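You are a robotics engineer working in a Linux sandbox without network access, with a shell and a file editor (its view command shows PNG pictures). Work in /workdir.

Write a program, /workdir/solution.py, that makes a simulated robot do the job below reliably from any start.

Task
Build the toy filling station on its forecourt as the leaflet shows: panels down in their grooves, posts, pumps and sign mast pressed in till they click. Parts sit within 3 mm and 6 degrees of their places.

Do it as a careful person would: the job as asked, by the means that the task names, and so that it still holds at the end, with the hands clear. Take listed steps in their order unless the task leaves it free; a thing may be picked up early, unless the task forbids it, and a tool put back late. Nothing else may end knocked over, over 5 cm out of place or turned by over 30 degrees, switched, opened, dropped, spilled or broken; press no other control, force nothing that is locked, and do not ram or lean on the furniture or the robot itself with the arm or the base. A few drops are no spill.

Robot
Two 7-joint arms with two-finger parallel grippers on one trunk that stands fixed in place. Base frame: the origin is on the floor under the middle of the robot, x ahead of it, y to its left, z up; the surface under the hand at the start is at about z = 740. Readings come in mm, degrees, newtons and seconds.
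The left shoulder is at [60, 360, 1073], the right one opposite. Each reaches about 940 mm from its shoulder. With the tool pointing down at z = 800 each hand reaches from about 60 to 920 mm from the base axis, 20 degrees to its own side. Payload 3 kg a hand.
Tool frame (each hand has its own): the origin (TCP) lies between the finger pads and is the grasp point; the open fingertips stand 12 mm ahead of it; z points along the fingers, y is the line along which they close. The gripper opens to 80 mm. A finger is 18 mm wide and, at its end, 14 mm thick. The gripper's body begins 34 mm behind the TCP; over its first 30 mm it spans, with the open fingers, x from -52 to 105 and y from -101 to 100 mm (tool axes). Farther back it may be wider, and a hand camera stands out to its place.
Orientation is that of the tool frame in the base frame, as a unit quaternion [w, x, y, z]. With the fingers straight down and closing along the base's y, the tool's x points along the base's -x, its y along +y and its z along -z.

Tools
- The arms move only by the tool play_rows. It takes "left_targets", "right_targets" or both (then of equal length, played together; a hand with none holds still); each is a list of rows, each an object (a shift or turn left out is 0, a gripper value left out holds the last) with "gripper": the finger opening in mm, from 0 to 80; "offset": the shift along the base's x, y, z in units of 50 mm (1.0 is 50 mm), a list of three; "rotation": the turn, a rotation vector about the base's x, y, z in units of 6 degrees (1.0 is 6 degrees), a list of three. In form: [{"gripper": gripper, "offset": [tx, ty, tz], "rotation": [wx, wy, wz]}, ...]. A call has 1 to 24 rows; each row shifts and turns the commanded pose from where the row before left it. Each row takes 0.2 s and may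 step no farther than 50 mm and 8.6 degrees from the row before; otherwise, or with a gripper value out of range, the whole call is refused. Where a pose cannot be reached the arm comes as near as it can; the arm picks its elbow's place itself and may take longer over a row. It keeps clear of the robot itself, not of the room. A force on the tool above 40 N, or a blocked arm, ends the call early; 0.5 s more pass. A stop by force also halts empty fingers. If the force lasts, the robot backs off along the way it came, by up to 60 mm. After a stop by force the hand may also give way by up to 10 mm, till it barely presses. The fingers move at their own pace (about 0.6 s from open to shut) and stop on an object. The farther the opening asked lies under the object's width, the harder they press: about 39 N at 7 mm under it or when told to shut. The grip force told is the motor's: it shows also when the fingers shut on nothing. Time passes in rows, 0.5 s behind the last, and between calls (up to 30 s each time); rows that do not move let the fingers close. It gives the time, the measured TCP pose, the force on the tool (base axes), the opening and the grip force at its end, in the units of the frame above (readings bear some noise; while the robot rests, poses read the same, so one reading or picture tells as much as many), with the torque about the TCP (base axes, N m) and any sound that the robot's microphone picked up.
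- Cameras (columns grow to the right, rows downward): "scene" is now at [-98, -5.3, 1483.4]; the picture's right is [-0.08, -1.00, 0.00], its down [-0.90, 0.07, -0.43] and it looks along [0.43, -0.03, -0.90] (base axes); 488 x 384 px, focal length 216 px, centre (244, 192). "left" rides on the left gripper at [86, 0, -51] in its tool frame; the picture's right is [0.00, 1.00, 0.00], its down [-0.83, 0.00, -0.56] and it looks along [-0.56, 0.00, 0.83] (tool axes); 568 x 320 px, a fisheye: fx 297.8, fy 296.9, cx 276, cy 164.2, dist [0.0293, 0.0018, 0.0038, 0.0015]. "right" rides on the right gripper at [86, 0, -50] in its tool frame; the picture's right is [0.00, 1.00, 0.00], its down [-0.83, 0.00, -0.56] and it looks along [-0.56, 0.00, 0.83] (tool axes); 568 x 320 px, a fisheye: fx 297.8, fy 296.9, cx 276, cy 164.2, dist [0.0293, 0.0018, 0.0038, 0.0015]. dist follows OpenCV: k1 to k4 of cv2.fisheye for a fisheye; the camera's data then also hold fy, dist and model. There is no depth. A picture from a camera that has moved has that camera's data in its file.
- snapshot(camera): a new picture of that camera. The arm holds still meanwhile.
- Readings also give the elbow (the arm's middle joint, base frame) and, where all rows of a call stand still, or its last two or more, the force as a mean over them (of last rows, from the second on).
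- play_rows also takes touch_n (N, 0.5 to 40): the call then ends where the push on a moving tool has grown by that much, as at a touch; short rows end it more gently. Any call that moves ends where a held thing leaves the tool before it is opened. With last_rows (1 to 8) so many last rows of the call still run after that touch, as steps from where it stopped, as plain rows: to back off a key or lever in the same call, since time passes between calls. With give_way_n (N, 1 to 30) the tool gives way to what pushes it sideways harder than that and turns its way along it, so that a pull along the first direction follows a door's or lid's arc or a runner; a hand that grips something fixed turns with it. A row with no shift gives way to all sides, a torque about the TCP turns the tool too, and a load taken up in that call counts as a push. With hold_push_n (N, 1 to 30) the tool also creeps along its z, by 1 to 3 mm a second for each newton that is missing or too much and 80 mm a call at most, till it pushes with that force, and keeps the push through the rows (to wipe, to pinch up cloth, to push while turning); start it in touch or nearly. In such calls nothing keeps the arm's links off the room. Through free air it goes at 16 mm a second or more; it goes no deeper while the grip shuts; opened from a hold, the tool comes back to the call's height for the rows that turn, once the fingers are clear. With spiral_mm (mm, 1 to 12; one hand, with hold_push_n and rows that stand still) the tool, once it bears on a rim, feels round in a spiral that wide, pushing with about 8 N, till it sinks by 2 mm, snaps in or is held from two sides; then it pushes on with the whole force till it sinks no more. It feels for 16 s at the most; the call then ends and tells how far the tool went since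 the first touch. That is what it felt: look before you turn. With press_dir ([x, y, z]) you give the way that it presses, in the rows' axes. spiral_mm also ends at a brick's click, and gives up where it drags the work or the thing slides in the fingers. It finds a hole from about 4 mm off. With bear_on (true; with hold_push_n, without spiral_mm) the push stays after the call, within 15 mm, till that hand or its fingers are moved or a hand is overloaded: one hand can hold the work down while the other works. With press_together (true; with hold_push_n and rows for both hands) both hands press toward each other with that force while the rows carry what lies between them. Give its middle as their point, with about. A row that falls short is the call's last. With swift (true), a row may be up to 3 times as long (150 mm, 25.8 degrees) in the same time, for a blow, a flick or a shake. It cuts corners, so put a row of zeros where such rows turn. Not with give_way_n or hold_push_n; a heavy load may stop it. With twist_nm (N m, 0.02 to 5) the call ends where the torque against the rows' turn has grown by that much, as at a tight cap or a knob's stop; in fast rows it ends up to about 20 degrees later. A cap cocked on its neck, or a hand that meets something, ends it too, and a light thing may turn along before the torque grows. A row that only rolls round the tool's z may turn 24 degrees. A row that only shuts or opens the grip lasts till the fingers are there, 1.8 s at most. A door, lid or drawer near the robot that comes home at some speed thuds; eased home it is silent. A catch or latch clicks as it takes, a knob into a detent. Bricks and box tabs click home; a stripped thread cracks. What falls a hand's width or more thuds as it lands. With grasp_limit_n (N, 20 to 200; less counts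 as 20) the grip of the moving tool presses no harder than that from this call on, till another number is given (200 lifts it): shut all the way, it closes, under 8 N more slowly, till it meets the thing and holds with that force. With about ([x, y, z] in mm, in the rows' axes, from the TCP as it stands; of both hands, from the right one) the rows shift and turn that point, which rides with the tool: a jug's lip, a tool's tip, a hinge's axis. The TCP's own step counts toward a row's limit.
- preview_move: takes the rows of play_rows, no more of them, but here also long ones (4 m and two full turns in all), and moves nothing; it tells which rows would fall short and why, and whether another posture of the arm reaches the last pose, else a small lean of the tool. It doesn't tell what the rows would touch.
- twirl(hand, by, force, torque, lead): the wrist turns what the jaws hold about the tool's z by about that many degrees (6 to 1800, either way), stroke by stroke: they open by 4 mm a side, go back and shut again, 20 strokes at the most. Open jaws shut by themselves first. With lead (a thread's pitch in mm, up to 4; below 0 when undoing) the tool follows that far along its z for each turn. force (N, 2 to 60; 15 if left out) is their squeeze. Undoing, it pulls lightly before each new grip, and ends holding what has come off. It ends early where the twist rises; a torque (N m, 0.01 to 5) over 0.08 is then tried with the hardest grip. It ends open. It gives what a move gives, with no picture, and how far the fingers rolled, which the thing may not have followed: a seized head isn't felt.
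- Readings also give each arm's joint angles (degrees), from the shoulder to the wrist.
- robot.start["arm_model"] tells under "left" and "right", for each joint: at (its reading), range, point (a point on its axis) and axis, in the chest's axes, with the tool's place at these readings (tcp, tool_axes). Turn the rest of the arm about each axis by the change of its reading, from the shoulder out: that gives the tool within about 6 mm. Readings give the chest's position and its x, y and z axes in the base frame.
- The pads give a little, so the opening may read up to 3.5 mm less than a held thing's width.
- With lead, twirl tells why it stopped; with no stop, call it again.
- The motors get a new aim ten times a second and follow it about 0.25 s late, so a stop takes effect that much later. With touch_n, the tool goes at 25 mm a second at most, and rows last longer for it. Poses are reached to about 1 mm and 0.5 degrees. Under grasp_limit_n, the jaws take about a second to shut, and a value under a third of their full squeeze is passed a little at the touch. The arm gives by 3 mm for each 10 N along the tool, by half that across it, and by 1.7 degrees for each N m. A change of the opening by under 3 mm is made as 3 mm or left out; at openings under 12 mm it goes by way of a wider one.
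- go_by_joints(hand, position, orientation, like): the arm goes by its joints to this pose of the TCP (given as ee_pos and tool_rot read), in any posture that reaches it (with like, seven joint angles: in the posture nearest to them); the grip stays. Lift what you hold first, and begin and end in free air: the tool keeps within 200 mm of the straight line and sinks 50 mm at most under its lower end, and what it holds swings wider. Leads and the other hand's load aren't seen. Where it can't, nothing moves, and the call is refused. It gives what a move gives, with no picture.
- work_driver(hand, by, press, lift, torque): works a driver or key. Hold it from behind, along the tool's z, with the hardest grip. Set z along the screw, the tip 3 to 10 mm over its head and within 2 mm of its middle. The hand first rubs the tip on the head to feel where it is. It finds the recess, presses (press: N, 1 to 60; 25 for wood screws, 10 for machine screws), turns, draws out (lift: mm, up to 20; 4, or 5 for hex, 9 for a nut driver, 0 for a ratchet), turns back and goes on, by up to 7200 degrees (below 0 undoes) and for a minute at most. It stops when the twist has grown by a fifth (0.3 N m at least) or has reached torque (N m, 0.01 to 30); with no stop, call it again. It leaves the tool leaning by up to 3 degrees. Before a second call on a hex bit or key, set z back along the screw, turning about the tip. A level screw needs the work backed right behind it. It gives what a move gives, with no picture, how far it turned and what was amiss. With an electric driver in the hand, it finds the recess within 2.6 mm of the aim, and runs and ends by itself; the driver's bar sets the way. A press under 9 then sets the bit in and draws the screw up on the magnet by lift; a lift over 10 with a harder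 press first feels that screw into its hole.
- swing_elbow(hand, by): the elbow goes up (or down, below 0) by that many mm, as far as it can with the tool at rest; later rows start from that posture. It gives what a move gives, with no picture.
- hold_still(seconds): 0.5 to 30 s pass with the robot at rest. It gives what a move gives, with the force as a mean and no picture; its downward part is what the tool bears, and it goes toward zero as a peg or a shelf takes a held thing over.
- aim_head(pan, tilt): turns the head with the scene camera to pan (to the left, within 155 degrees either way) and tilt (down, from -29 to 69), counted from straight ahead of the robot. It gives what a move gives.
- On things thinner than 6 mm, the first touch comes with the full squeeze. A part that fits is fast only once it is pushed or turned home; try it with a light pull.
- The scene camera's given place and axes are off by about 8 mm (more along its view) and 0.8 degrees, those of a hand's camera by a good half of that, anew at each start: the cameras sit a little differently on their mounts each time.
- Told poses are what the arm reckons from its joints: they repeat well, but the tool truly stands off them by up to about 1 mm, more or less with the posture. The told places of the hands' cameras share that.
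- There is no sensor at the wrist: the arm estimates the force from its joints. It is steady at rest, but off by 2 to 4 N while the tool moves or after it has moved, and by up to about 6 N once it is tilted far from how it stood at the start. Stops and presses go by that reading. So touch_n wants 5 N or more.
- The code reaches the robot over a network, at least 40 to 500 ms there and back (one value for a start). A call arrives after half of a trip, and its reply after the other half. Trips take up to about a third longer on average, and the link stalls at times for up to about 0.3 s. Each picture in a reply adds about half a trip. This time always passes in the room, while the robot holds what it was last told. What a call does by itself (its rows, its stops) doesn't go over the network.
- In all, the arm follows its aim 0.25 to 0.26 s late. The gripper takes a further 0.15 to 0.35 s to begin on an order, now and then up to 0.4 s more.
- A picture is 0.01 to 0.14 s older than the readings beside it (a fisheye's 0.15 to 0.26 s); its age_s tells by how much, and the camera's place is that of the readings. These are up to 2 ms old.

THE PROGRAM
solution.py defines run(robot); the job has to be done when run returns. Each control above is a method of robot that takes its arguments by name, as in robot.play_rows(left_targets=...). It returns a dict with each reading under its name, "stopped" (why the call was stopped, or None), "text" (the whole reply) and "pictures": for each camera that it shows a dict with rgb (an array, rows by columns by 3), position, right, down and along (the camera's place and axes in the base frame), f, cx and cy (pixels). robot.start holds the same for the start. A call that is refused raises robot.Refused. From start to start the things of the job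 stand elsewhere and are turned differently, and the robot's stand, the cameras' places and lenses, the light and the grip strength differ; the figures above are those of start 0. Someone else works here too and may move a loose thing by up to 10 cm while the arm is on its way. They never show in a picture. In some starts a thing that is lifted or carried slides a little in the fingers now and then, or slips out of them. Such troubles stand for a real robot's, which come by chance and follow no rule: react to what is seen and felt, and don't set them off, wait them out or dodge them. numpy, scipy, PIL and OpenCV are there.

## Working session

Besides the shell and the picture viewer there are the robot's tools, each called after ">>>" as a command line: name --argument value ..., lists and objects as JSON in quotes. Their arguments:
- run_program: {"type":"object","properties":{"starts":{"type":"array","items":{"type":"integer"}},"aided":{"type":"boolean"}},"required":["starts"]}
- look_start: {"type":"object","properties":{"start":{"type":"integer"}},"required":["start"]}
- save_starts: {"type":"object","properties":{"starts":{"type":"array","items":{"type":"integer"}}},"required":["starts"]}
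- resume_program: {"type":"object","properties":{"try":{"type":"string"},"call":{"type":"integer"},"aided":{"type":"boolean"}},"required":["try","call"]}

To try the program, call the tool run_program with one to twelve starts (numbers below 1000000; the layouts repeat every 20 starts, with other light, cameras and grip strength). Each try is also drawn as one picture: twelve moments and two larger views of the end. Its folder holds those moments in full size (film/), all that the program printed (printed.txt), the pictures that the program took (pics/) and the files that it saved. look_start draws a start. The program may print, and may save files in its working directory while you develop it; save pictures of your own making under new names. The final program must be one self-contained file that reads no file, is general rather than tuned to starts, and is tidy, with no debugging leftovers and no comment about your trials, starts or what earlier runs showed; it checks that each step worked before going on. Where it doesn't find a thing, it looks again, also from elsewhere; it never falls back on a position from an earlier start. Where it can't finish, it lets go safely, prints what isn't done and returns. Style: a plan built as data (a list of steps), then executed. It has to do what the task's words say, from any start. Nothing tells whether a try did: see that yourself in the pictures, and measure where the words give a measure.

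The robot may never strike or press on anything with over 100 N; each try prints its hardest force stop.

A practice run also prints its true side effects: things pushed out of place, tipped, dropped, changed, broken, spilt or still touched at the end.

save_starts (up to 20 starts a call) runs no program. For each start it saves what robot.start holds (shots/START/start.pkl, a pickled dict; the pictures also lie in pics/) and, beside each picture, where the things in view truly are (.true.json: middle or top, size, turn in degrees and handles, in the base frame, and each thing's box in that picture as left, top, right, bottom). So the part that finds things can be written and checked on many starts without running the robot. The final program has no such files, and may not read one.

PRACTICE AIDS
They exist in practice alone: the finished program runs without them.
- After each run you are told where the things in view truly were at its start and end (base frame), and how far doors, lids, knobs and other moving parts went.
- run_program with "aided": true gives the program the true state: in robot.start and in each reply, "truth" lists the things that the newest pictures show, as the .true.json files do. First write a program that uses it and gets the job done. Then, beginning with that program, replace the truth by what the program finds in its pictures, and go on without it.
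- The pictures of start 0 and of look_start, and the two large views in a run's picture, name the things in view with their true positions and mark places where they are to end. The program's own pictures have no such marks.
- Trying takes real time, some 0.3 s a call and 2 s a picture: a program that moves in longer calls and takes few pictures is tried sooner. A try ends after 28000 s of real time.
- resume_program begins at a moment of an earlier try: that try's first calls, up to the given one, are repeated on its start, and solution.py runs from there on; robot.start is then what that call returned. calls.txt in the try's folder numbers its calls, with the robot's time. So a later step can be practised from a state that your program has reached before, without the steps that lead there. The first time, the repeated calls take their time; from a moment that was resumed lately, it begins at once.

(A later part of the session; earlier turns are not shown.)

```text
truly, at the end (base frame, mm): red door panel middle [510.0, 6.0, 797.0], turned -90.0 degrees; blue window panel middle [545.0, 42.0, 796.0], turned 0.0 degrees; yellow wall panel middle [582.0, 6.0, 796.0], turned -90.0 degrees; red shop roof middle [545.0, 7.0, 846.0], turned -90.0 degrees; black toy ramp middle [464.0, -203.0, 758.0], turned -90.0 degrees; grooved post middle [581.0, 43.0, 796.0], turned -90.0 degrees; grooved post middle [581.0, -29.0, 796.0], turned -90.0 degrees; grooved post middle [509.0, 43.0, 796.0], turned -90.0 degrees; grooved post middle [509.0, -29.0, 796.0], turned -90.0 degrees; red toy fuel pump middle [528.0, -89.0, 784.0], turned -90.0 degrees; green toy fuel pump middle [528.0, -145.0, 784.0], turned -90.0 degrees; yellow sign mast middle [578.0, -145.0, 805.0], turned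 90.0 degrees; blue plug middle [537.0, 612.0, 746.0], turned -90.0 degrees; blue lead middle [420.0, 635.0, 742.0]; blue plug middle [537.0, 658.0, 746.0], turned -90.0 degrees; filling station kit board middle [490.0, -80.0, 752.0], turned -90.0 degrees
.6 -0.4] gap 19.6 
    down h=2.0 nose [-0.12  0.12] [-0.02 -0.16 -0.23] F [ 1.5 -1.5  1.5] gap 19.6 
   [427] play_rows stopped=None heard=snap
    home h=0.9 nose [-0.   -0.28] [-0.02 -0.48 -0.23] F [-0.1 -0.8  2.5] gap 19.6 
   [434] refit_forecourt right 0.90 [0.85 1.26 0.47 0.36 0.03 0.04]
   sits 0.73 [ 0.12  0.11  0.21 -0.02 -0.83 -0.75]
green pump 704.7
   [434] route 13.3s l w27.9 at[ 0. -4. 10.] lean0 yaw-13 c2.8+0.0 -> r w27.9 at[ 0.  1. 52.] lean10 yaw0 c1.2+0.8 meet [ 485. -230.  936.]
   [446] route 3.0s  -> r w27.9 at[ 0.  1. 52.] lean10 yaw0 c1.2+0.8 meet [ 485. -230.  934.]
   [453] held 0.79/141 moved [-1.53  0.29 -0.07 -0.03  0.61  0.05] gap 27.2
   [463] go_by_joints left None [ 430.    400.   1036.82] [-14. -29.   8. 153.   4.  56. -10.]
   [467] vantage yaw-135 lean26 d288
   [472] held 0.86/113 0.76/130 moved [-0.39 -0.07  0.18  0.1  -0.28  0.03] gap 27.2
    gate h=12.0 nose [ 0.01 -0.1 ] [-0.11  0.25 -0.27] F [-0.4  0.2  1.6] gap 27.2 
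    enter h=5.3 nose [-0.12 -0.1 ] [-0.11  0.25 -0.27] F [-0.1 -0.7  2.3] gap 27.2 
    down h=1.4 nose [-0.14 -0.2 ] [-0.11  0.25 -0.27] F [ 0.  -1.1  1.3] gap 27.2 
   [480] play_rows stopped=None heard=snap
    home h=0.3 nose [ 0.06 -0.56] [-0.45  0.24 -0.39] F [-1.1  0.2  3.6] gap 27.2 
   sits 0.83 [ 0.02 -0.35 -0.08 -0.42 -0.21 -0.07]
ramp 815.4
   [487] route 2.8s r w63.6 at[43.  0. 14.] lean0 yaw97 c0.7+1.8 -> r w63.6 at[43.  0. 14.] lean0 yaw-90 c1.2+0.0 
   [502] go_by_joints right None [ 464.07 -218.07  940.73] [ 19.  -8.   0. 150.   0.  38. 109.]
   [507] vantage yaw-120 lean26 d288
   [512] refit_forecourt right 0.77 [ 0.02  1.41  0.78 -0.01  0.22 -0.05]
   [512] held 0.68/165 0.72/153 moved [-0.64  0.61 -0.22 -0.07 -0.26  0.13] gap 63.4
    gate h=17.0 nose [0.14 0.03] [ 0.14 -0.15 -0.01] F [-1.3  0.5  0. ] gap 63.4 
    enter h=13.4 nose [-0.3  -0.26] [-0.19  0.5   0.15] F [-3.5 -1.1 10.4] gap 63.4 
   [520] refit_forecourt right 0.73 [-0.19  1.35  1.09  0.1   0.22 -0.01]
   [520] held 0.64/165 0.65/120 moved [ 0.48  0.21 -0.   -0.07  0.63 -0.01] gap 63.4
    gate h=17.1 nose [0.1  0.03] [ 0.1  -0.01 -0.05] F [-0.6  0.3 -0.2] gap 63.4 
    enter h=8.5 nose [ 0.54 -0.21] [ 0.1  -0.01 -0.13] F [-0.1  0.7  0.9] gap 63.4 
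    down h=1.9 nose [ 0.66 -0.28] [ 0.1  -0.01 -0.05] F [0.1 0.9 0.3] gap 63.4 
    home h=-0.1 nose [0.41 0.08] [-0.06 -0.17 -0.05] F [-1.4  0.2  3.6] gap 63.4 
   sits 0.63 [ 0.14  0.15 -0.23 -0.32 -0.35 -0.25]
The filling station is built.
calls 536 cpu 115 wall 1092

start 27: the program ran to its end; ended at 102 s after 52 calls; force stops 0; side effects: none; picture: runs/015_start27/film.png
truly, at the start (base frame, mm): red door panel middle [450.0, 300.0, 782.0], turned -90.0 degrees; blue window panel middle [450.0, 400.0, 782.0], turned -90.0 degrees; yellow wall panel middle [535.0, 300.0, 782.0], turned -90.0 degrees; red shop roof middle [615.0, -303.0, 762.0], turned 135.0 degrees; black toy ramp middle [344.0, -99.0, 758.0], turned -59.0 degrees; grooved post middle [360.0, 275.0, 792.0], turned -90.0 degrees; grooved post middle [360.0, 330.0, 792.0], turned -90.0 degrees; grooved post middle [360.0, 385.0, 792.0], turned -90.0 degrees; grooved post middle [360.0, 440.0, 792.0], turned -90.0 degrees; red toy fuel pump middle [316.0, 80.0, 758.0], turned -107.0 degrees; green toy fuel pump middle [505.0, -172.0, 758.0], turned -97.0 degrees; yellow sign mast middle [560.0, -74.0, 755.0], turned -117.0 degrees; filling station leaflet middle [752.0, 35.0, 873.0], turned -90.0 degrees; red t-shirt middle [733.0, 552.0, 772.0], its own corners (two of the hem, then the upper outer ends) [[654.0, 547.0, 741.0], [726.0, 556.0, 741.0], [782.0, 453.0, 741.0], [678.0, 628.0, 741.0]], the middle of its top edge [816.0, 530.0, 745.0], 20% lying open; toy forecourt middle [455.0, 84.0, 755.0], turned -90.0 degrees; filling station kit board middle [440.0, 70.0, 752.0], turned -90.0 degrees
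truly, at the end (base frame, mm): red door panel middle [450.0, 300.0, 782.0], turned -90.0 degrees; blue window panel middle [450.0, 400.0, 782.0], turned -90.0 degrees; yellow wall panel middle [535.0, 300.0, 782.0], turned -90.0 degrees; red shop roof middle [615.0, -303.0, 762.0], turned 135.0 degrees; black toy ramp middle [344.0, -99.0, 758.0], turned -59.0 degrees; grooved post middle [360.0, 275.0, 792.0], turned -90.0 degrees; grooved post middle [360.0, 330.0, 792.0], turned -90.0 degrees; grooved post middle [360.0, 385.0, 792.0], turned -90.0 degrees; grooved post middle [360.0, 440.0, 792.0], turned -90.0 degrees; red toy fuel pump middle [316.0, 80.0, 758.0], turned -107.0 degrees; green toy fuel pump middle [505.0, -172.0, 758.0], turned -97.0 degrees; yellow sign mast middle [560.0, -74.0, 755.0], turned -117.0 degrees; toy forecourt middle [455.0, 84.0, 755.0], turned -90.0 degrees; red t-shirt middle [733.0, 552.0, 772.0], its own corners (two of the hem, then the upper outer ends) [[654.0, 547.0, 741.0], [726.0, 556.0, 741.0], [782.0, 453.0, 741.0], [678.0, 628.0, 741.0]], the middle of its top edge [816.0, 530.0, 745.0], 20% lying open; filling station kit board middle [440.0, 70.0, 752.0], turned -90.0 degrees
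   [24] calibrate left [-1.27 -1.68  1.94 -0.05  0.34  0.16] [454.7   90.13 761.68   0.03  -0.   -90.07]
   [41] calibrate right [ 0.55  5.26 -8.95 -0.03  0.04  0.4 ] [455.43  90.13 761.76   0.11   0.14 -90.1 ]
   [44] refit_lying red pump 0.75 n=6 [316.44  81.46 757.59] d=434
   [44] refit_lying green pump 0.69 n=6 [ 504.63 -172.02  757.6 ] d=291
   [47] refit_lying roof 0.86 n=2 [ 615.15 -302.74  761.3 ] d=222
   [47] refit_lying red pump 0.42 n=6 [720.2    9.92 753.63] d=415
   [50] refit_lying red pump 0.80 n=6 [1215.76 -637.36  754.37] d=929
the right arm can't reach there
Not done: post 1, post 2, post 3, post 4, yellow wall, blue window, red door, roof, sign mast, red pump, green pump, ramp
calls 52 cpu 18 wall 117

start 28: the program ran to its end; ended at 859 s after 558 calls; force stops 0; side effects: none; picture: runs/015_start28/film.png
truly, at the start (base frame, mm): red door panel middle [600.0, 250.0, 782.0], turned -90.0 degrees; blue window panel middle [600.0, 350.0, 782.0], turned -90.0 degrees; yellow wall panel middle [685.0, 250.0, 782.0], turned -90.0 degrees; red shop roof middle [440.0, -286.0, 762.0], turned 178.0 degrees; black toy ramp middle [563.0, -172.0, 758.0], turned -144.0 degrees; grooved post middle [510.0, 225.0, 792.0], turned -90.0 degrees; grooved post middle [510.0, 280.0, 792.0], turned -90.0 degrees; grooved post middle [510.0, 335.0, 792.0], turned -90.0 degrees; grooved post middle [510.0, 390.0, 792.0], turned -90.0 degrees; red toy fuel pump middle [421.0, 83.0, 758.0], turned 48.0 degrees; green toy fuel pump middle [489.0, -161.0, 758.0], turned -99.0 degrees; yellow sign mast middle [483.0, -59.0, 755.0], turned -27.0 degrees; filling station kit board middle [590.0, 20.0, 752.0], turned -90.0 degrees;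 toy forecourt middle [605.0, 34.0, 755.0], turned -90.0 degrees
truly, at the end (base frame, mm): red door panel middle [609.0, 105.0, 796.0], turned -90.0 degrees; blue window panel middle [645.0, 141.0, 796.0], turned 0.0 degrees; yellow wall panel middle [681.0, 105.0, 796.0], turned -90.0 degrees; red shop roof middle [645.0, 105.0, 846.0], turned 90.0 degrees; black toy ramp middle [564.0, -104.0, 758.0], turned -89.0 degrees; grooved post middle [681.0, 141.0, 796.0], turned -90.0 degrees; grooved post middle [681.0, 69.0, 796.0], turned -90.0 degrees; grooved post middle [609.0, 141.0, 796.0], turned -90.0 degrees; grooved post middle [609.0, 69.0, 796.0], turned -90.0 degrees; red toy fuel pump middle [627.0, 9.0, 784.0], turned 90.0 degrees; green toy fuel pump middle [627.0, -47.0, 784.0], turned -90.0 degrees; yellow sign mast middle [677.0, -47.0, 805.0], turned -90.0 degrees
d=snap
    home h=0.6 nose [-0.37  0.36] [ 0.3  -0.29 -0.03] F [-1.5  0.7  2.6] gap 19.2 
   sits 0.75 [-0.16 -0.02  0.06 -0.07 -0.36  0.34]
green pump 650.7
   [437] NO ROUTE
   [437] detour r w27.9 at[ 0. -4. 44.] lean0 yaw171 c0.6+0.0 -> r w27.9 at[ 0. -4. 44.] lean0 yaw111 c1.3+0.0 [ 597.99 -249.54  761.36]
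   [451] play_rows stopped=stopped in row 14 (right hand): the force on the tool changed by as much as was asked; the commanded pose now lies on the row's line, as far along as the tool got heard=None
   [455] route 7.3s r w27.9 at[ 0. -4. 10.] lean0 yaw111 c0.5+0.0 -> l w27.9 at[ 0.  1. 52.] lean10 yaw0 c1.6+0.8 meet [ 586. -130.  935.]
   [464] route 2.9s  -> l w27.9 at[ 0.  1. 52.] lean10 yaw0 c1.6+0.8 meet [ 586. -130.  935.]
   [471] held 0.89/141 moved [-0.89 -0.47  0.87  0.02  0.29  0.14] gap 27.4
   [483] vantage yaw135 lean26 d288
   [488] refit_forecourt right 0.89 [1.29 1.02 0.8  0.38 0.17 0.18]
   [488] held 0.82/113 0.83/130 moved [ 0.57  0.32  0.2  -0.04  0.03  0.14] gap 27.2
    gate h=12.2 nose [ 0.05 -0.05] [0.19 0.23 0.23] F [-1.1  1.8 -0.4] gap 27.2 
    enter h=9.3 nose [-0.18 -0.34] [0.19 0.34 0.22] F [-2.5  4.2  5.4] gap 27.2 
   [500] refit_forecourt right 0.89 [1.26 1.02 0.75 0.38 0.19 0.16]
   [500] held 0.81/113 0.81/122 moved [-0.38 -0.   -0.08  0.05  0.03  0.08] gap 27.2
    gate h=12.7 nose [0.14 0.15] [-0.28 -0.28 -0.41] F [ 0.9  1.6 -1. ] gap 27.2 
    enter h=4.5 nose [0.02 0.18] [-0.28 -0.28 -0.41] F [-0.6  1.  -0.2] gap 27.2 
    down h=1.4 nose [-0.09 -0.  ] [-0.28 -0.28 -0.41] F [0.6 0.8 1. ] gap 27.2 
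   [510] play_rows stopped=None heard=snap
    home h=0.4 nose [0.02 0.1 ] [-0.28  0.17 -0.45] F [-0.6  3.   2.5] gap 27.2 
   [517] refit_forecourt right 0.88 [1.18 1.06 0.74 0.39 0.16 0.17]
   sits 0.85 [ 0.18 -0.27  0.09 -0.01 -0.36 -0.26]
ramp 794.9
   [517] route 1.2s r w63.6 at[27.  0. 14.] lean0 yaw36 c0.1+0.0 -> r w63.6 at[27.  0. 14.] lean0 yaw90 c0.1+0.1 
   [531] vantage yaw-45 lean26 d288
   [536] held 0.57/76 0.66/130 moved [-0.04 -0.38 -0.19 -0.04 -0.28  0.12] gap 63.4
    gate h=17.8 nose [0.06 0.06] [-0.04  0.06  0.26] F [-0.3 -1.6  0.4] gap 63.4 
    enter h=8.5 nose [ 0.01 -0.33] [-0.04 -0.11  0.26] F [-1.1 -1.2 -0.3] gap 63.4 
    down h=1.0 nose [ 0.18 -0.42] [-0.04  0.06  0.26] F [-1.  -2.3 -0.1] gap 63.4 
    home h=0.8 nose [-0.02 -0.32] [-0.04  0.06  0.26] F [-1.2 -3.1  1.3] gap 63.4 
   sits 0.73 [ 0.27  0.04  0.16  0.14 -0.1   0.61]
The filling station is built.
calls 558 cpu 114 wall 1104

start 29: the program ran to its end; ended at 341 s after 211 calls; force stops 0; side effects: none; picture: runs/015_start29/film.png
truly, at the start (base frame, mm): red door panel middle [500.0, 300.0, 782.0], turned -90.0 degrees; blue window panel middle [500.0, 400.0, 782.0], turned -90.0 degrees; yellow wall panel middle [585.0, 300.0, 782.0], turned -90.0 degrees; red shop roof middle [457.0, -341.0, 762.0], turned -6.0 degrees; black toy ramp middle [497.0, -185.0, 758.0], turned -61.0 degrees; grooved post middle [410.0, 275.0, 792.0], turned -90.0 degrees; grooved post middle [410.0, 330.0, 792.0], turned -90.0 degrees; grooved post middle [410.0, 385.0, 792.0], turned -90.0 degrees; grooved post middle [410.0, 440.0, 792.0], turned -90.0 degrees; red toy fuel pump middle [323.0, 5.0, 758.0], turned 36.0 degrees; green toy fuel pump middle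 [516.0, -100.0, 758.0], turned 69.0 degrees; yellow sign mast middle [574.0, -220.0, 755.0], turned -84.0 degrees; toy forecourt middle [505.0, 84.0, 755.0], turned -90.0 degrees; filling station kit board middle [490.0, 70.0, 752.0], turned -90.0 degrees; filling station leaflet middle [803.0, 81.0, 873.0], turned -93.0 degrees
truly, at the end (base frame, mm): red door panel middle [500.0, 300.0, 782.0], turned -90.0 degrees; blue window panel middle [500.0, 400.0, 782.0], turned -90.0 degrees; yellow wall panel middle [585.0, 300.0, 782.0], turned -90.0 degrees; red shop roof middle [457.0, -341.0, 762.0], turned -6.0 degrees; black toy ramp middle [497.0, -185.0, 758.0], turned -61.0 degrees; grooved post middle [581.0, 192.0, 796.0], turned -91.0 degrees; grooved post middle [581.0, 120.0, 796.0], turned -90.0 degrees; grooved post middle [360.0, 385.0, 760.0], turned -90.0 degrees; grooved post middle [410.0, 440.0, 792.0], turned -90.0 degrees; red toy fuel pump middle [323.0, 5.0, 758.0], turned 36.0 degrees; green toy fuel pump middle [516.0, -100.0, 758.0], turned 69.0 degrees; yellow sign mast middle [574.0, -220.0, 755.0], turned -84.0 degrees; toy forecourt middle [505.0, 84.0, 755.0], turned -90.0 degrees; filling station kit board middle [490.0, 70.0, 752.0], turned -90.0 degrees
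[ 0.  0. 59.] lean10 yaw1 c0.3+0.0 
   [71] vantage yaw60 lean26 d288
   [76] refit_forecourt left 0.97 [-1.05 -1.08 -0.14  0.01 -0.02 -0.02]
   [76] held 0.84/119 0.81/144 moved [-0.19  0.29  0.11 -0.   -0.18 -0.  ] gap 15.6
    gate h=13.1 nose [-0.04  0.09] [-0.01 -0.22 -0.33] F [-1.3  0.8  0.8] gap 15.6 
    enter h=4.0 nose [ 0.18 -0.3 ] [-0.01 -0.23 -0.44] F [-0.9  0.1  1.6] gap 15.6 
    down h=2.3 nose [ 0.37 -0.39] [-0.01 -0.22 -0.33] F [-0.8 -0.2  0.4] gap 15.6 
   [86] play_rows stopped=None heard=snap
    home h=0.5 nose [0.34 0.92] [ 0.34 -0.11 -0.45] F [-2.1 -0.1  3.6] gap 15.6 
   sits 0.74 [ 0.02  0.15  0.29  0.24 -0.08 -0.3 ]
post 2 146.6
   [93] route 0.9s l w16.0 at[ 0.  0. 59.] lean10 yaw-0 c1.4+0.0 -> l w16.0 at[ 0.  0. 59.] lean10 yaw-1 c0.3+0.0 
   [107] vantage yaw60 lean26 d288
   [112] held 0.80/111 0.81/140 moved [-0.57 -0.05  0.21  0.09 -0.24 -0.1 ] gap 15.6
    gate h=12.6 nose [-0.18 -0.2 ] [0.34 0.11 0.07] F [-0.2  0.6  0.1] gap 15.6 
    enter h=5.1 nose [-0.18  0.07] [0.23 0.11 0.07] F [-0.4  0.5  0.5] gap 15.6 
    down h=1.8 nose [0.02 0.21] [0.34 0.11 0.07] F [-0.9  0.8  2.8] gap 15.6 
   [121] play_rows stopped=None heard=snap
    home h=0.6 nose [0.27 0.55] [ 0.46 -0.11  0.21] F [-1.7  1.4  3. ] gap 15.6 
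   sits 0.7 [ 0.08 -0.02 -0.7  -0.22 -0.01 -0.33]
post 3 192.5
   [128] route 1.2s l w16.0 at[ 0.  0. 59.] lean10 yaw-0 c1.4+0.0 -> l w16.0 at[ 0.  0. 59.] lean10 yaw-1 c0.3+0.0 
   [139] play_rows stopped=stopped in row 3 (left hand): the held thing left the tool; the commanded pose is now the measured one heard=None
post 3: it slipped out of the fingers
   [147] refit_lying green pump 0.54 n=1 [ 515.07 -100.43  757.48] d=305
   [153] refit_lying red pump 0.24 n=1 [316.85  11.29 749.62] d=301
   [153] refit_lying post 3 0.19 n=5 [578.17 507.79 747.35] d=586
   [153] refit_lying red pump 0.80 n=3 [324.94   4.63 762.18] d=289
   [158] refit_lying blue window 0.46 n=1 [499.61 400.33 781.26] d=268
   [158] refit_lying post 3 0.33 n=4 [307.89  67.58 747.45] d=439
   [163] refit_lying post 3 0.55 n=4 [386.72 384.89 755.44] d=419
   [171] refit_lying post 3 0.51 n=2 [576.06 -67.4  754.91] d=564
   [176] refit_lying post 3 0.00 n=1 [ 716.68 -370.24  747.46] d=415
   [181] refit_lying red door 0.53 n=1 [499.75 300.52 782.27] d=352
   [181] refit_lying post 3 0.45 n=3 [384.73 382.39 755.41] d=335
Not done: post 3, post 4, yellow wall, blue window, red door, roof, sign mast, red pump, green pump, ramp
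calls 211 cpu 40 wall 362

start 30: the program ran to its end; ended at 1151 s after 599 calls; force stops 0; side effects: none; picture: runs/015_start30/film.png
truly, at the start (base frame, mm): red door panel middle [600.0, 250.0, 782.0], turned -90.0 degrees; blue window panel middle [600.0, 350.0, 782.0], turned -90.0 degrees; yellow wall panel middle [685.0, 250.0, 782.0], turned -90.0 degrees; red shop roof middle [695.0, -398.0, 762.0], turned 155.0 degrees; black toy ramp middle [570.0, -204.0, 758.0], turned 24.0 degrees; grooved post middle [510.0, 225.0, 792.0], turned -90.0 degrees; grooved post middle [510.0, 280.0, 792.0], turned -90.0 degrees; grooved post middle [510.0, 335.0, 792.0], turned -90.0 degrees; grooved post middle [510.0, 390.0, 792.0], turned -90.0 degrees; red toy fuel pump middle [484.0, -136.0, 758.0], turned -96.0 degrees; green toy fuel pump middle [544.0, -136.0, 758.0], turned 131.0 degrees; yellow sign mast middle [717.0, -250.0, 755.0], turned -102.0 degrees; toy forecourt middle [605.0, 34.0, 755.0], turned -90.0 degrees; filling station kit board middle [590.0, 20.0, 752.0], turned -90.0 degrees; filling station leaflet middle [911.0, 47.0, 873.0], turned -85.0 degrees
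truly, at the end (base frame, mm): red door panel middle [610.0, 106.0, 796.0], turned -90.0 degrees; blue window panel middle [645.0, 142.0, 796.0], turned 0.0 degrees; yellow wall panel middle [682.0, 107.0, 796.0], turned -90.0 degrees; red shop roof middle [645.0, 106.0, 846.0], turned 90.0 degrees; black toy ramp middle [564.0, -103.0, 758.0], turned -89.0 degrees; grooved post middle [682.0, 142.0, 796.0], turned -90.0 degrees; grooved post middle [682.0, 70.0, 796.0], turned -90.0 degrees; grooved post middle [610.0, 142.0, 796.0], turned -90.0 degrees; grooved post middle [610.0, 70.0, 796.0], turned -89.0 degrees; red toy fuel pump middle [628.0, 10.0, 784.0], turned 90.0 degrees; green toy fuel pump middle [628.0, -46.0, 784.0], turned -90.0 degrees; yellow sign mast middle [678.0, -46.0, 805.0], turned -90.0 degrees
d): the arm was blocked; the commanded pose is now the measured one heard=None
green pump: the right arm was stopped on its way
   [490] detour l w27.9 at[ 0. -4. 11.] lean50 yaw-90 c0.0+0.0 -> l w27.9 at[ 0. -4. 11.] lean0 yaw-90 c1.4+0.0 [466.22  -8.84 760.58]
   [495] play_rows stopped=stopped in row 14 (left hand): the force on the tool changed by as much as was asked; the commanded pose now lies on the row's line, as far along as the tool got heard=None
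   [499] route 12.8s l w27.9 at[ 0. -4. 10.] lean0 yaw-90 c0.6+0.0 -> r w27.9 at[ 0.  1. 52.] lean10 yaw0 c2.2+0.8 meet [ 584. -130.  935.]
   [507] route 2.1s  -> r w27.9 at[ 0.  1. 52.] lean10 yaw0 c2.2+0.8 meet [ 584. -130.  935.]
   [514] held 0.83/139 moved [ 0.47 -0.96  0.7  -0.06  0.88 -0.01] gap 27.5
   [526] go_by_joints right None [624.86 -45.16 987.68] [ 33.  18.  -3. 110.  -6.  44.  34.]
   [528] vantage yaw-120 lean26 d288
   [533] refit_forecourt left 0.67 [-0.3   0.46  0.62  0.2   0.29 -0.01]
   [533] held 0.75/115 0.70/124 moved [ 0.45  0.18  3.65  0.03  1.38 -0.06] gap 27.2
    gate h=12.0 nose [ 0.09 -0.19] [ 0.02 -0.06  0.09] F [-0.7  1.2  0.3] gap 27.2 
    enter h=5.1 nose [ 0.16 -0.16] [ 0.13 -0.06  0.09] F [-0.7  2.2  1. ] gap 27.2 
    down h=1.4 nose [ 0.14 -0.39] [ 0.02 -0.06  0.09] F [-2.7  1.2  4.3] gap 27.2 
   [542] play_rows stopped=None heard=snap
    home h=0.3 nose [-0.02  0.15] [-0.21  0.17  0.07] F [-2.   0.7  4.6] gap 27.2 
   [549] refit_forecourt left 0.60 [-0.25  0.42  0.73  0.19  0.25 -0.01]
   sits 0.82 [-0.06 -0.21  0.17 -0.15 -0.05  0.44]
ramp 1057.7
   [549] route 1.2s r w63.6 at[27.  0. 14.] lean0 yaw-156 c0.2+0.0 -> r w63.6 at[27.  0. 14.] lean0 yaw90 c0.1+0.1 
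   [564] vantage yaw-45 lean26 d288
   [569] held 0.65/103 0.63/133 moved [ 0.47  0.62  0.04 -0.02 -0.16  0.23] gap 63.6
    gate h=17.4 nose [-0.1   0.15] [-0.1  -0.19 -0.27] F [ 0.7  0.4 -1.2] gap 63.6 
    enter h=14.1 nose [-0.33  0.85] [ 0.3   0.38 -0.27] F [-1.2 -1.1 11.6] gap 63.6 
   [577] held 0.66/103 0.65/130 moved [-0.    0.28  0.1  -0.02 -0.2  -0.06] gap 63.6
    gate h=16.4 nose [ 0.2  -0.12] [-0.11 -0.01  0.23] F [0.7 0.7 1.2] gap 63.6 
    enter h=10.0 nose [-0.01  0.31] [-0.03  0.07  0.23] F [-1.   1.6  0.3] gap 63.6 
    down h=1.3 nose [-0.    0.11] [-0.03  0.07  0.23] F [0.  1.  0.3] gap 63.6 
    home h=0.5 nose [ 0.02 -0.15] [-0.27 -0.01  0.23] F [0.4 0.5 3.1] gap 63.6 
   sits 0.68 [-0.02  0.22  0.47 -0.05  0.37  0.4 ]
The filling station is built.
calls 599 cpu 138 wall 1446

start 31: the program ran to its end; ended at 580 s after 386 calls; force stops 0; side effects: none; picture: runs/015_start31/film.png
truly, at the start (base frame, mm): red door panel middle [600.0, 200.0, 782.0], turned -90.0 degrees; blue window panel middle [600.0, 300.0, 782.0], turned -90.0 degrees; yellow wall panel middle [685.0, 200.0, 782.0], turned -90.0 degrees; red shop roof middle [552.0, -452.0, 762.0], turned -171.0 degrees; black toy ramp middle [632.0, -249.0, 758.0], turned 131.0 degrees; grooved post middle [510.0, 175.0, 792.0], turned -90.0 degrees; grooved post middle [510.0, 230.0, 792.0], turned -90.0 degrees; grooved post middle [510.0, 285.0, 792.0], turned -90.0 degrees; grooved post middle [510.0, 340.0, 792.0], turned -90.0 degrees; red toy fuel pump middle [437.0, -313.0, 758.0], turned 122.0 degrees; green toy fuel pump middle [452.0, -77.0, 758.0], turned 103.0 degrees; yellow sign mast middle [527.0, -275.0, 755.0], turned 130.0 degrees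; toy forecourt middle [605.0, -16.0, 755.0], turned -90.0 degrees; filling station kit board middle [590.0, -30.0, 752.0], turned -90.0 degrees; filling station leaflet middle [923.0, 36.0, 873.0], turned -90.0 degrees
truly, at the end (base frame, mm): red door panel middle [609.0, 55.0, 796.0], turned -90.0 degrees; blue window panel middle [646.0, 91.0, 796.0], turned 0.0 degrees; yellow wall panel middle [681.0, 55.0, 796.0], turned -90.0 degrees; red shop roof middle [646.0, 55.0, 846.0], turned -90.0 degrees; black toy ramp middle [632.0, -249.0, 758.0], turned 131.0 degrees; grooved post middle [682.0, 91.0, 796.0], turned -90.0 degrees; grooved post middle [682.0, 19.0, 796.0], turned -90.0 degrees; grooved post middle [610.0, 91.0, 796.0], turned -90.0 degrees; grooved post middle [610.0, 19.0, 796.0], turned -90.0 degrees; red toy fuel pump middle [437.0, -313.0, 758.0], turned 122.0 degrees; green toy fuel pump middle [452.0, -77.0, 758.0], turned 103.0 degrees; yellow sign mast middle [527.0, -275.0, 755.0], turned 130.0 degrees; blue lead middle [521.0, 685.0, 742.0]; blue plug middle [637.0, 662.0, 746.0], turned -90.0 degrees
3  1.53 -0.15 -1.2  -0.03]
blue window 313.3
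   [217] route 0.4s l w4.0 at[ 0.  0. 60.] lean10 yaw-90 c0.3+0.0 -> l w4.0 at[ 0.  0. 60.] lean10 yaw-0 c0.4+0.0 
   [231] vantage yaw60 lean26 d288
   [236] refit_forecourt right 0.79 [ 1.35  1.78  0.18  0.15 -0.27 -0.02]
   [236] held 0.93/120 0.81/162 moved [-0.42  0.4   0.18  0.21 -0.07 -0.21] gap 3.6
    gate h=79.8 nose [-0.12  0.1 ] [-0.34  0.39  0.36] F [-0.5 -1.2 -1.4] gap 3.6 
    enter h=72.1 nose [ 0.29 -0.19] [-0.34  0.39  0.36] F [ 0.1 -1.3 -0.2] gap 3.6 
    down h=2.3 nose [ 0.11 -0.22] [-0.34  0.39  0.36] F [ 0.1 -1.   0. ] gap 3.6 
    home h=0.3 nose [ 0.53 -0.43] [-0.36  0.27  0.25] F [-1.2 -0.5  2.7] gap 3.6 
   [249] refit_forecourt right 0.80 [ 1.41  1.73  0.16  0.13 -0.25 -0.02]
   sits 0.75 [ 0.19 -0.8   0.38 -0.37  0.1  -0.17]
red door 359.1
   [249] route 0.3s l w4.0 at[ 0.  0. 60.] lean0 yaw-90 c0.1+0.0 -> l w4.0 at[ 0.  0. 60.] lean0 yaw-90 c0.1+0.5 
   [263] vantage yaw45 lean26 d288
   [268] refit_forecourt right 0.92 [ 1.35  1.51  0.6   0.06 -0.28  0.01]
   [268] held 0.94/108 0.78/145 moved [-0.07  0.05 -0.85 -0.03  0.71 -0.13] gap 3.6
    gate h=79.5 nose [-0.14 -0.15] [-0.26  0.06  0.4 ] F [ 0.6  0.2 -0.1] gap 3.6 
    enter h=72.1 nose [-0.13 -0.22] [-0.34 -0.02  0.4 ] F [ 0.  -0.1 -0.8] gap 3.6 
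    down h=2.1 nose [ 0.35 -0.17] [-0.34 -0.02  0.4 ] F [-0.2 -1.6 -0.5] gap 3.6 
    home h=1.0 nose [ 0.18 -0.27] [-0.34  0.14  0.4 ] F [-0.8 -1.7  2.1] gap 3.6 
   [281] refit_forecourt right 0.93 [ 1.38  1.58  0.7   0.11 -0.26  0.03]
   sits 0.84 [ 0.68 -0.72  0.86 -0.53 -0.13  0.08]
roof 404.3
   [281] route 0.3s r w15.9 at[-0.  0. 25.] lean0 yaw10 c0.5+0.0 -> r w15.9 at[-0.  0. 25.] lean0 yaw90 c0.9+0.0 
   [296] vantage yaw-45 lean26 d288
   [301] held 0.68/159 0.89/155 moved [-0.2   0.55  0.18 -0.1  -0.08  0.03] gap 15.3
    gate h=11.5 nose [ 0.09 -0.16] [0.17 0.08 0.18] F [ 1.2 -0.1 -0.6] gap 15.3 
    enter h=2.0 nose [0.08 0.06] [0.17 0.08 0.18] F [0.4 0.1 0.6] gap 15.3 
    down h=2.2 nose [-0.02  0.06] [0.17 0.08 0.18] F [0.4 0.  0.7] gap 15.3 
    home h=1.2 nose [0.75 0.16] [ 0.17 -0.08  0.18] F [-0.2  0.1  0.8] gap 15.3 
   sits 0.45 [0.08 0.06 1.2  0.01 0.03 0.29]
roof: it does not sit in its place
   [324] refit_lying roof 0.05 n=2 [689.96  32.93 775.42] d=221
   [340] refit_lying roof 0.17 n=1 [678.05 -27.74 775.41] d=390
   [345] refit_lying roof 0.07 n=2 [675.18  96.51 775.39] d=290
Not done: roof, sign mast, red pump, green pump, ramp
calls 386 cpu 47 wall 642

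start 32: the program ran to its end; ended at 1048 s after 556 calls; force stops 0; side effects: none; picture: runs/015_start32/film.png
truly, at the start (base frame, mm): red door panel middle [600.0, 250.0, 782.0], turned -90.0 degrees; blue window panel middle [600.0, 350.0, 782.0], turned -90.0 degrees; yellow wall panel middle [685.0, 250.0, 782.0], turned -90.0 degrees; red shop roof middle [585.0, -355.0, 762.0], turned 91.0 degrees; black toy ramp middle [438.0, 0.0, 758.0], turned -120.0 degrees; grooved post middle [510.0, 225.0, 792.0], turned -90.0 degrees; grooved post middle [510.0, 280.0, 792.0], turned -90.0 degrees; grooved post middle [510.0, 335.0, 792.0], turned -90.0 degrees; grooved post middle [510.0, 390.0, 792.0], turned -90.0 degrees; red toy fuel pump middle [458.0, -192.0, 758.0], turned -34.0 degrees; green toy fuel pump middle [436.0, -130.0, 758.0], turned 110.0 degrees; yellow sign mast middle [517.0, -175.0, 755.0], turned 66.0 degrees; toy forecourt middle [605.0, 34.0, 755.0], turned -90.0 degrees; filling station kit board middle [590.0, 20.0, 752.0], turned -90.0 degrees
truly, at the end (base frame, mm): red door panel middle [610.0, 106.0, 796.0], turned -90.0 degrees; blue window panel middle [645.0, 142.0, 796.0], turned -1.0 degrees; yellow wall panel middle [682.0, 107.0, 796.0], turned -90.0 degrees; red shop roof middle [646.0, 106.0, 846.0], turned 90.0 degrees; black toy ramp middle [564.0, -102.0, 758.0], turned -90.0 degrees; grooved post middle [681.0, 143.0, 796.0], turned -88.0 degrees; grooved post middle [682.0, 71.0, 796.0], turned -90.0 degrees; grooved post middle [610.0, 143.0, 796.0], turned -91.0 degrees; grooved post middle [610.0, 71.0, 796.0], turned -91.0 degrees; red toy fuel pump middle [628.0, 11.0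, 784.0], turned -90.0 degrees; green toy fuel pump middle [628.0, -45.0, 784.0], turned -90.0 degrees; yellow sign mast middle [678.0, -45.0, 805.0], turned 90.0 degrees
71] held 0.85/99 0.70/129 moved [-0.72 -0.25  0.46 -0.08 -0.42  0.2 ] gap 27.4
    gate h=12.8 nose [ 0.   -0.12] [-0.04 -0.05  0.2 ] F [-2.2 -1.3  0.6] gap 27.4 
    enter h=5.2 nose [-0.13 -0.39] [-0.04 -0.17  0.21] F [-2.4 -1.2  1.4] gap 27.4 
    down h=1.5 nose [-0.   -0.28] [-0.04  0.06  0.19] F [-2.2  0.9  1.3] gap 27.4 
   [480] play_rows stopped=None heard=snap
    home h=0.2 nose [-0.31 -0.32] [-0.27  0.06  0.19] F [-2.9  1.4  3.6] gap 27.4 
   [487] refit_forecourt right 0.80 [ 0.04  2.02  0.46  0.23  0.04 -0.05]
   [487] refit_forecourt left 0.71 [-0.74  0.85  1.56 -0.04  0.33  0.01]
   sits 0.79 [ 0.13  0.21  0.03  0.42 -0.28 -0.23]
ramp 942.4
   [487] route 1.4s r w63.6 at[27.  0. 14.] lean0 yaw60 c0.2+0.0 -> r w63.6 at[27.  0. 14.] lean0 yaw89 c0.1+0.1 
   [502] vantage yaw-45 lean26 d288
   [507] refit_forecourt left 0.85 [0.18 0.87 1.6  0.32 0.21 0.08]
   [507] refit_forecourt right 0.86 [-1.3   1.42 -0.49  0.03  0.03 -0.2 ]
   [507] held 0.62/107 0.72/134 moved [-0.73  0.49  0.5   0.22  1.1   0.18] gap 63.5
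    gate h=16.7 nose [-0.03  0.27] [-0.22 -0.11  0.04] F [ 0.9 -1.   0.6] gap 63.5 
    enter h=14.0 nose [-0.38  1.26] [0.02 0.46 0.2 ] F [-0.1  1.3  8.9] gap 63.5 
   [514] refit_forecourt left 0.88 [0.16 0.75 1.62 0.31 0.21 0.06]
   [514] held 0.73/106 0.66/136 moved [ 0.71 -0.01 -0.28  0.01 -0.63  0.03] gap 63.5
    gate h=17.3 nose [ 0.12 -0.01] [ 0.25  0.11 -0.29] F [ 0.6 -1.4  1.2] gap 63.5 
    enter h=14.0 nose [-0.32  0.74] [ 0.33  0.68 -0.13] F [-2.4 -1.1 12.2] gap 63.5 
   [520] refit_forecourt left 0.86 [0.1  0.77 1.61 0.31 0.22 0.06]
   [520] held 0.74/106 0.63/135 moved [-0.31 -0.14  0.    0.04 -0.07 -0.03] gap 63.5
    gate h=17.0 nose [-0.29  0.06] [-0.13  0.1   0.03] F [0.3 1.1 1.3] gap 63.5 
    enter h=14.1 nose [-0.39  0.87] [0.27 0.5  0.02] F [-0.7 -1.1 10.4] gap 63.5 
   [531] refit_forecourt left 0.85 [0.11 0.86 1.65 0.33 0.24 0.09]
   [531] held 0.73/106 0.68/135 moved [ 0.09  0.01 -0.07 -0.06 -0.05 -0.03] gap 63.5
    gate h=17.0 nose [-0.03  0.16] [ 0.17 -0.25  0.01] F [ 0.9 -0.2  0.8] gap 63.5 
    enter h=9.0 nose [ 0.08 -0.14] [ 0.17 -0.25  0.01] F [1.1 0.2 1.2] gap 63.5 
    down h=1.7 nose [ 0.2  -0.35] [ 0.17 -0.25  0.01] F [ 0.5 -1.3  1.4] gap 63.5 
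    home h=0.6 nose [0.01 0.15] [ 0.17 -0.25  0.01] F [ 0.2 -0.3  2. ] gap 63.5 
   [552] refit_forecourt left 0.87 [0.08 0.79 1.58 0.32 0.23 0.07]
   sits 0.69 [-0.17 -0.04  0.13  0.3   0.02  0.41]
The filling station is built.
calls 556 cpu 162 wall 1502

start 33: the program ran to its end; ended at 914 s after 528 calls; force stops 0; side effects: none; picture: runs/015_start33/film.png
truly, at the start (base frame, mm): red door panel middle [450.0, 200.0, 782.0], turned -90.0 degrees; blue window panel middle [450.0, 300.0, 782.0], turned -90.0 degrees; yellow wall panel middle [535.0, 200.0, 782.0], turned -90.0 degrees; red shop roof middle [513.0, -456.0, 762.0], turned 75.0 degrees; black toy ramp middle [337.0, -193.0, 758.0], turned -77.0 degrees; grooved post middle [360.0, 175.0, 792.0], turned -90.0 degrees; grooved post middle [360.0, 230.0, 792.0], turned -90.0 degrees; grooved post middle [360.0, 285.0, 792.0], turned -90.0 degrees; grooved post middle [360.0, 340.0, 792.0], turned -90.0 degrees; red toy fuel pump middle [313.0, -70.0, 758.0], turned 155.0 degrees; green toy fuel pump middle [477.0, -291.0, 758.0], turned -47.0 degrees; yellow sign mast middle [396.0, -275.0, 755.0], turned 110.0 degrees; filling station leaflet middle [768.0, 51.0, 873.0], turned -94.0 degrees; red t-shirt middle [733.0, 451.0, 772.0], its own corners (two of the hem, then the upper outer ends) [[654.0, 446.0, 741.0], [726.0, 456.0, 741.0], [782.0, 353.0, 741.0], [678.0, 528.0, 741.0]], the middle of its top edge [816.0, 429.0, 745.0], 20% lying open; toy forecourt middle [455.0, -16.0, 755.0], turned -90.0 degrees; filling station kit board middle [440.0, -30.0, 752.0], turned -90.0 degrees
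truly, at the end (base frame, mm): red door panel middle [460.0, 55.0, 796.0], turned -90.0 degrees; blue window panel middle [495.0, 91.0, 796.0], turned 0.0 degrees; yellow wall panel middle [532.0, 56.0, 796.0], turned -90.0 degrees; red shop roof middle [495.0, 55.0, 846.0], turned 90.0 degrees; black toy ramp middle [414.0, -154.0, 758.0], turned -90.0 degrees; grooved post middle [532.0, 91.0, 796.0], turned -90.0 degrees; grooved post middle [532.0, 19.0, 796.0], turned -90.0 degrees; grooved post middle [460.0, 91.0, 796.0], turned -90.0 degrees; grooved post middle [460.0, 19.0, 796.0], turned -90.0 degrees; red toy fuel pump middle [478.0, -41.0, 784.0], turned 90.0 degrees; green toy fuel pump middle [478.0, -97.0, 784.0], turned -90.0 degrees; yellow sign mast middle [528.0, -97.0, 805.0], turned -90.0 degrees; blue plug middle [487.0, 662.0, 746.0], turned -90.0 degrees; red t-shirt middle [733.0, 451.0, 772.0], its own corners (two of the hem, then the upper outer ends) [[654.0, 446.0, 741.0], [726.0, 456.0, 741.0], [782.0, 353.0, 741.0], [678.0, 528.0, 741.0]], the middle of its top edge [816.0, 429.0, 745.0], 20% lying open; blue lead middle [371.0, 685.0, 742.0]; blue plug middle [487.0, 708.0, 746.0], turned -90.0 degrees
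yaw-0 c2.0+0.8 meet [435. -70. 935.]
   [439] play_rows stopped=stopped in row 2 (right hand): the arm was blocked; the commanded pose is now the measured one heard=None
   [440] go_by_joints stopped=stopped (right hand): the arm was blocked (forearm on something outside); the commanded pose is now the measured one heard=None
   [440] go_by_joints right stopped (right hand): the arm was blocked (forearm on something outside); the commanded pose is now the measured one [ 511.69 -339.7   938.29] [ -93.   37.   95.  142.  -49.   53. -186.]
   [448] route 4.0s  -> l w27.9 at[ 0.  1. 52.] lean10 yaw-0 c2.0+0.8 meet [435. -70. 936.]
   [451] go_by_joints right None [435.02 -80.89 978.59] [   8.   -9.   19.  149.   80.   47. -127.]
   [457] held 0.86/141 moved [-0.64  0.08  0.38  0.03  0.35 -0.23] gap 27.5
   [469] vantage yaw135 lean26 d288
   [474] refit_forecourt right 0.87 [0.11 1.17 1.09 0.09 0.06 0.08]
   [474] held 0.85/114 0.80/130 moved [ 0.12  0.03 -0.17 -0.08 -0.05  0.07] gap 27.2
    gate h=12.7 nose [0.1  0.05] [-0.   -0.04 -0.07] F [ 0.8 -0.5  1.7] gap 27.2 
    enter h=9.6 nose [-0.44  0.24] [-0.12  0.07 -0.19] F [-2.   3.1 13.5] gap 27.2 
   [482] refit_forecourt right 0.86 [0.23 1.18 1.17 0.1  0.08 0.09]
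   [482] held 0.85/114 0.82/130 moved [-0.21 -0.08  0.19 -0.    0.09  0.01] gap 27.2
    gate h=12.1 nose [-0.02 -0.21] [ 0.07  0.21 -0.11] F [-0.1 -1.6  1.2] gap 27.2 
    enter h=5.0 nose [-0.04 -0.49] [ 0.07  0.21 -0.11] F [ 0.5 -0.4  1.9] gap 27.2 
    down h=2.0 nose [-0.05 -0.47] [ 0.07  0.21 -0.11] F [-1.2  0.7  1.5] gap 27.2 
   [487] play_rows stopped=None heard=snap
    home h=0.3 nose [-0.46 -0.19] [-0.05  0.22  0.01] F [-2.   0.2  4.3] gap 27.2 
   [494] refit_forecourt right 0.87 [0.2  1.37 1.   0.14 0.05 0.21]
   sits 0.85 [ 0.1  -0.47  0.22 -0.29 -0.1  -0.43]
ramp 853.7
   [494] route 1.2s r w63.6 at[27.  0. 14.] lean0 yaw102 c1.6+0.0 -> r w63.6 at[27.  0. 14.] lean0 yaw90 c0.2+0.1 
   [508] vantage yaw-135 lean26 d288
   [513] held 0.72/92 0.73/109 moved [-0.32 -0.26  0.09 -0.42  0.49  0.11] gap 63.4
    gate h=18.1 nose [-0.08  0.13] [ 0.24 -0.16  0.17] F [0.2 1.1 0.4] gap 63.4 
    enter h=8.3 nose [0.15 0.12] [ 0.24 -0.16  0.17] F [-0.9  1.5 -0.2] gap 63.4 
    down h=1.6 nose [-0.22 -0.29] [ 0.24 -0.16  0.17] F [-1.1  1.8  0.7] gap 63.4 
    home h=0.7 nose [ 0.02 -0.04] [ 0.07 -0.32  0.17] F [-0.9  2.   4.2] gap 63.4 
   sits 0.75 [ 0.18  0.11  0.43 -0.16 -0.06  0.17]
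The filling station is built.
calls 528 cpu 127 wall 1185

start 34: the program ran to its end; ended at 541 s after 340 calls; force stops 0; side effects: none; picture: runs/015_start34/film.png
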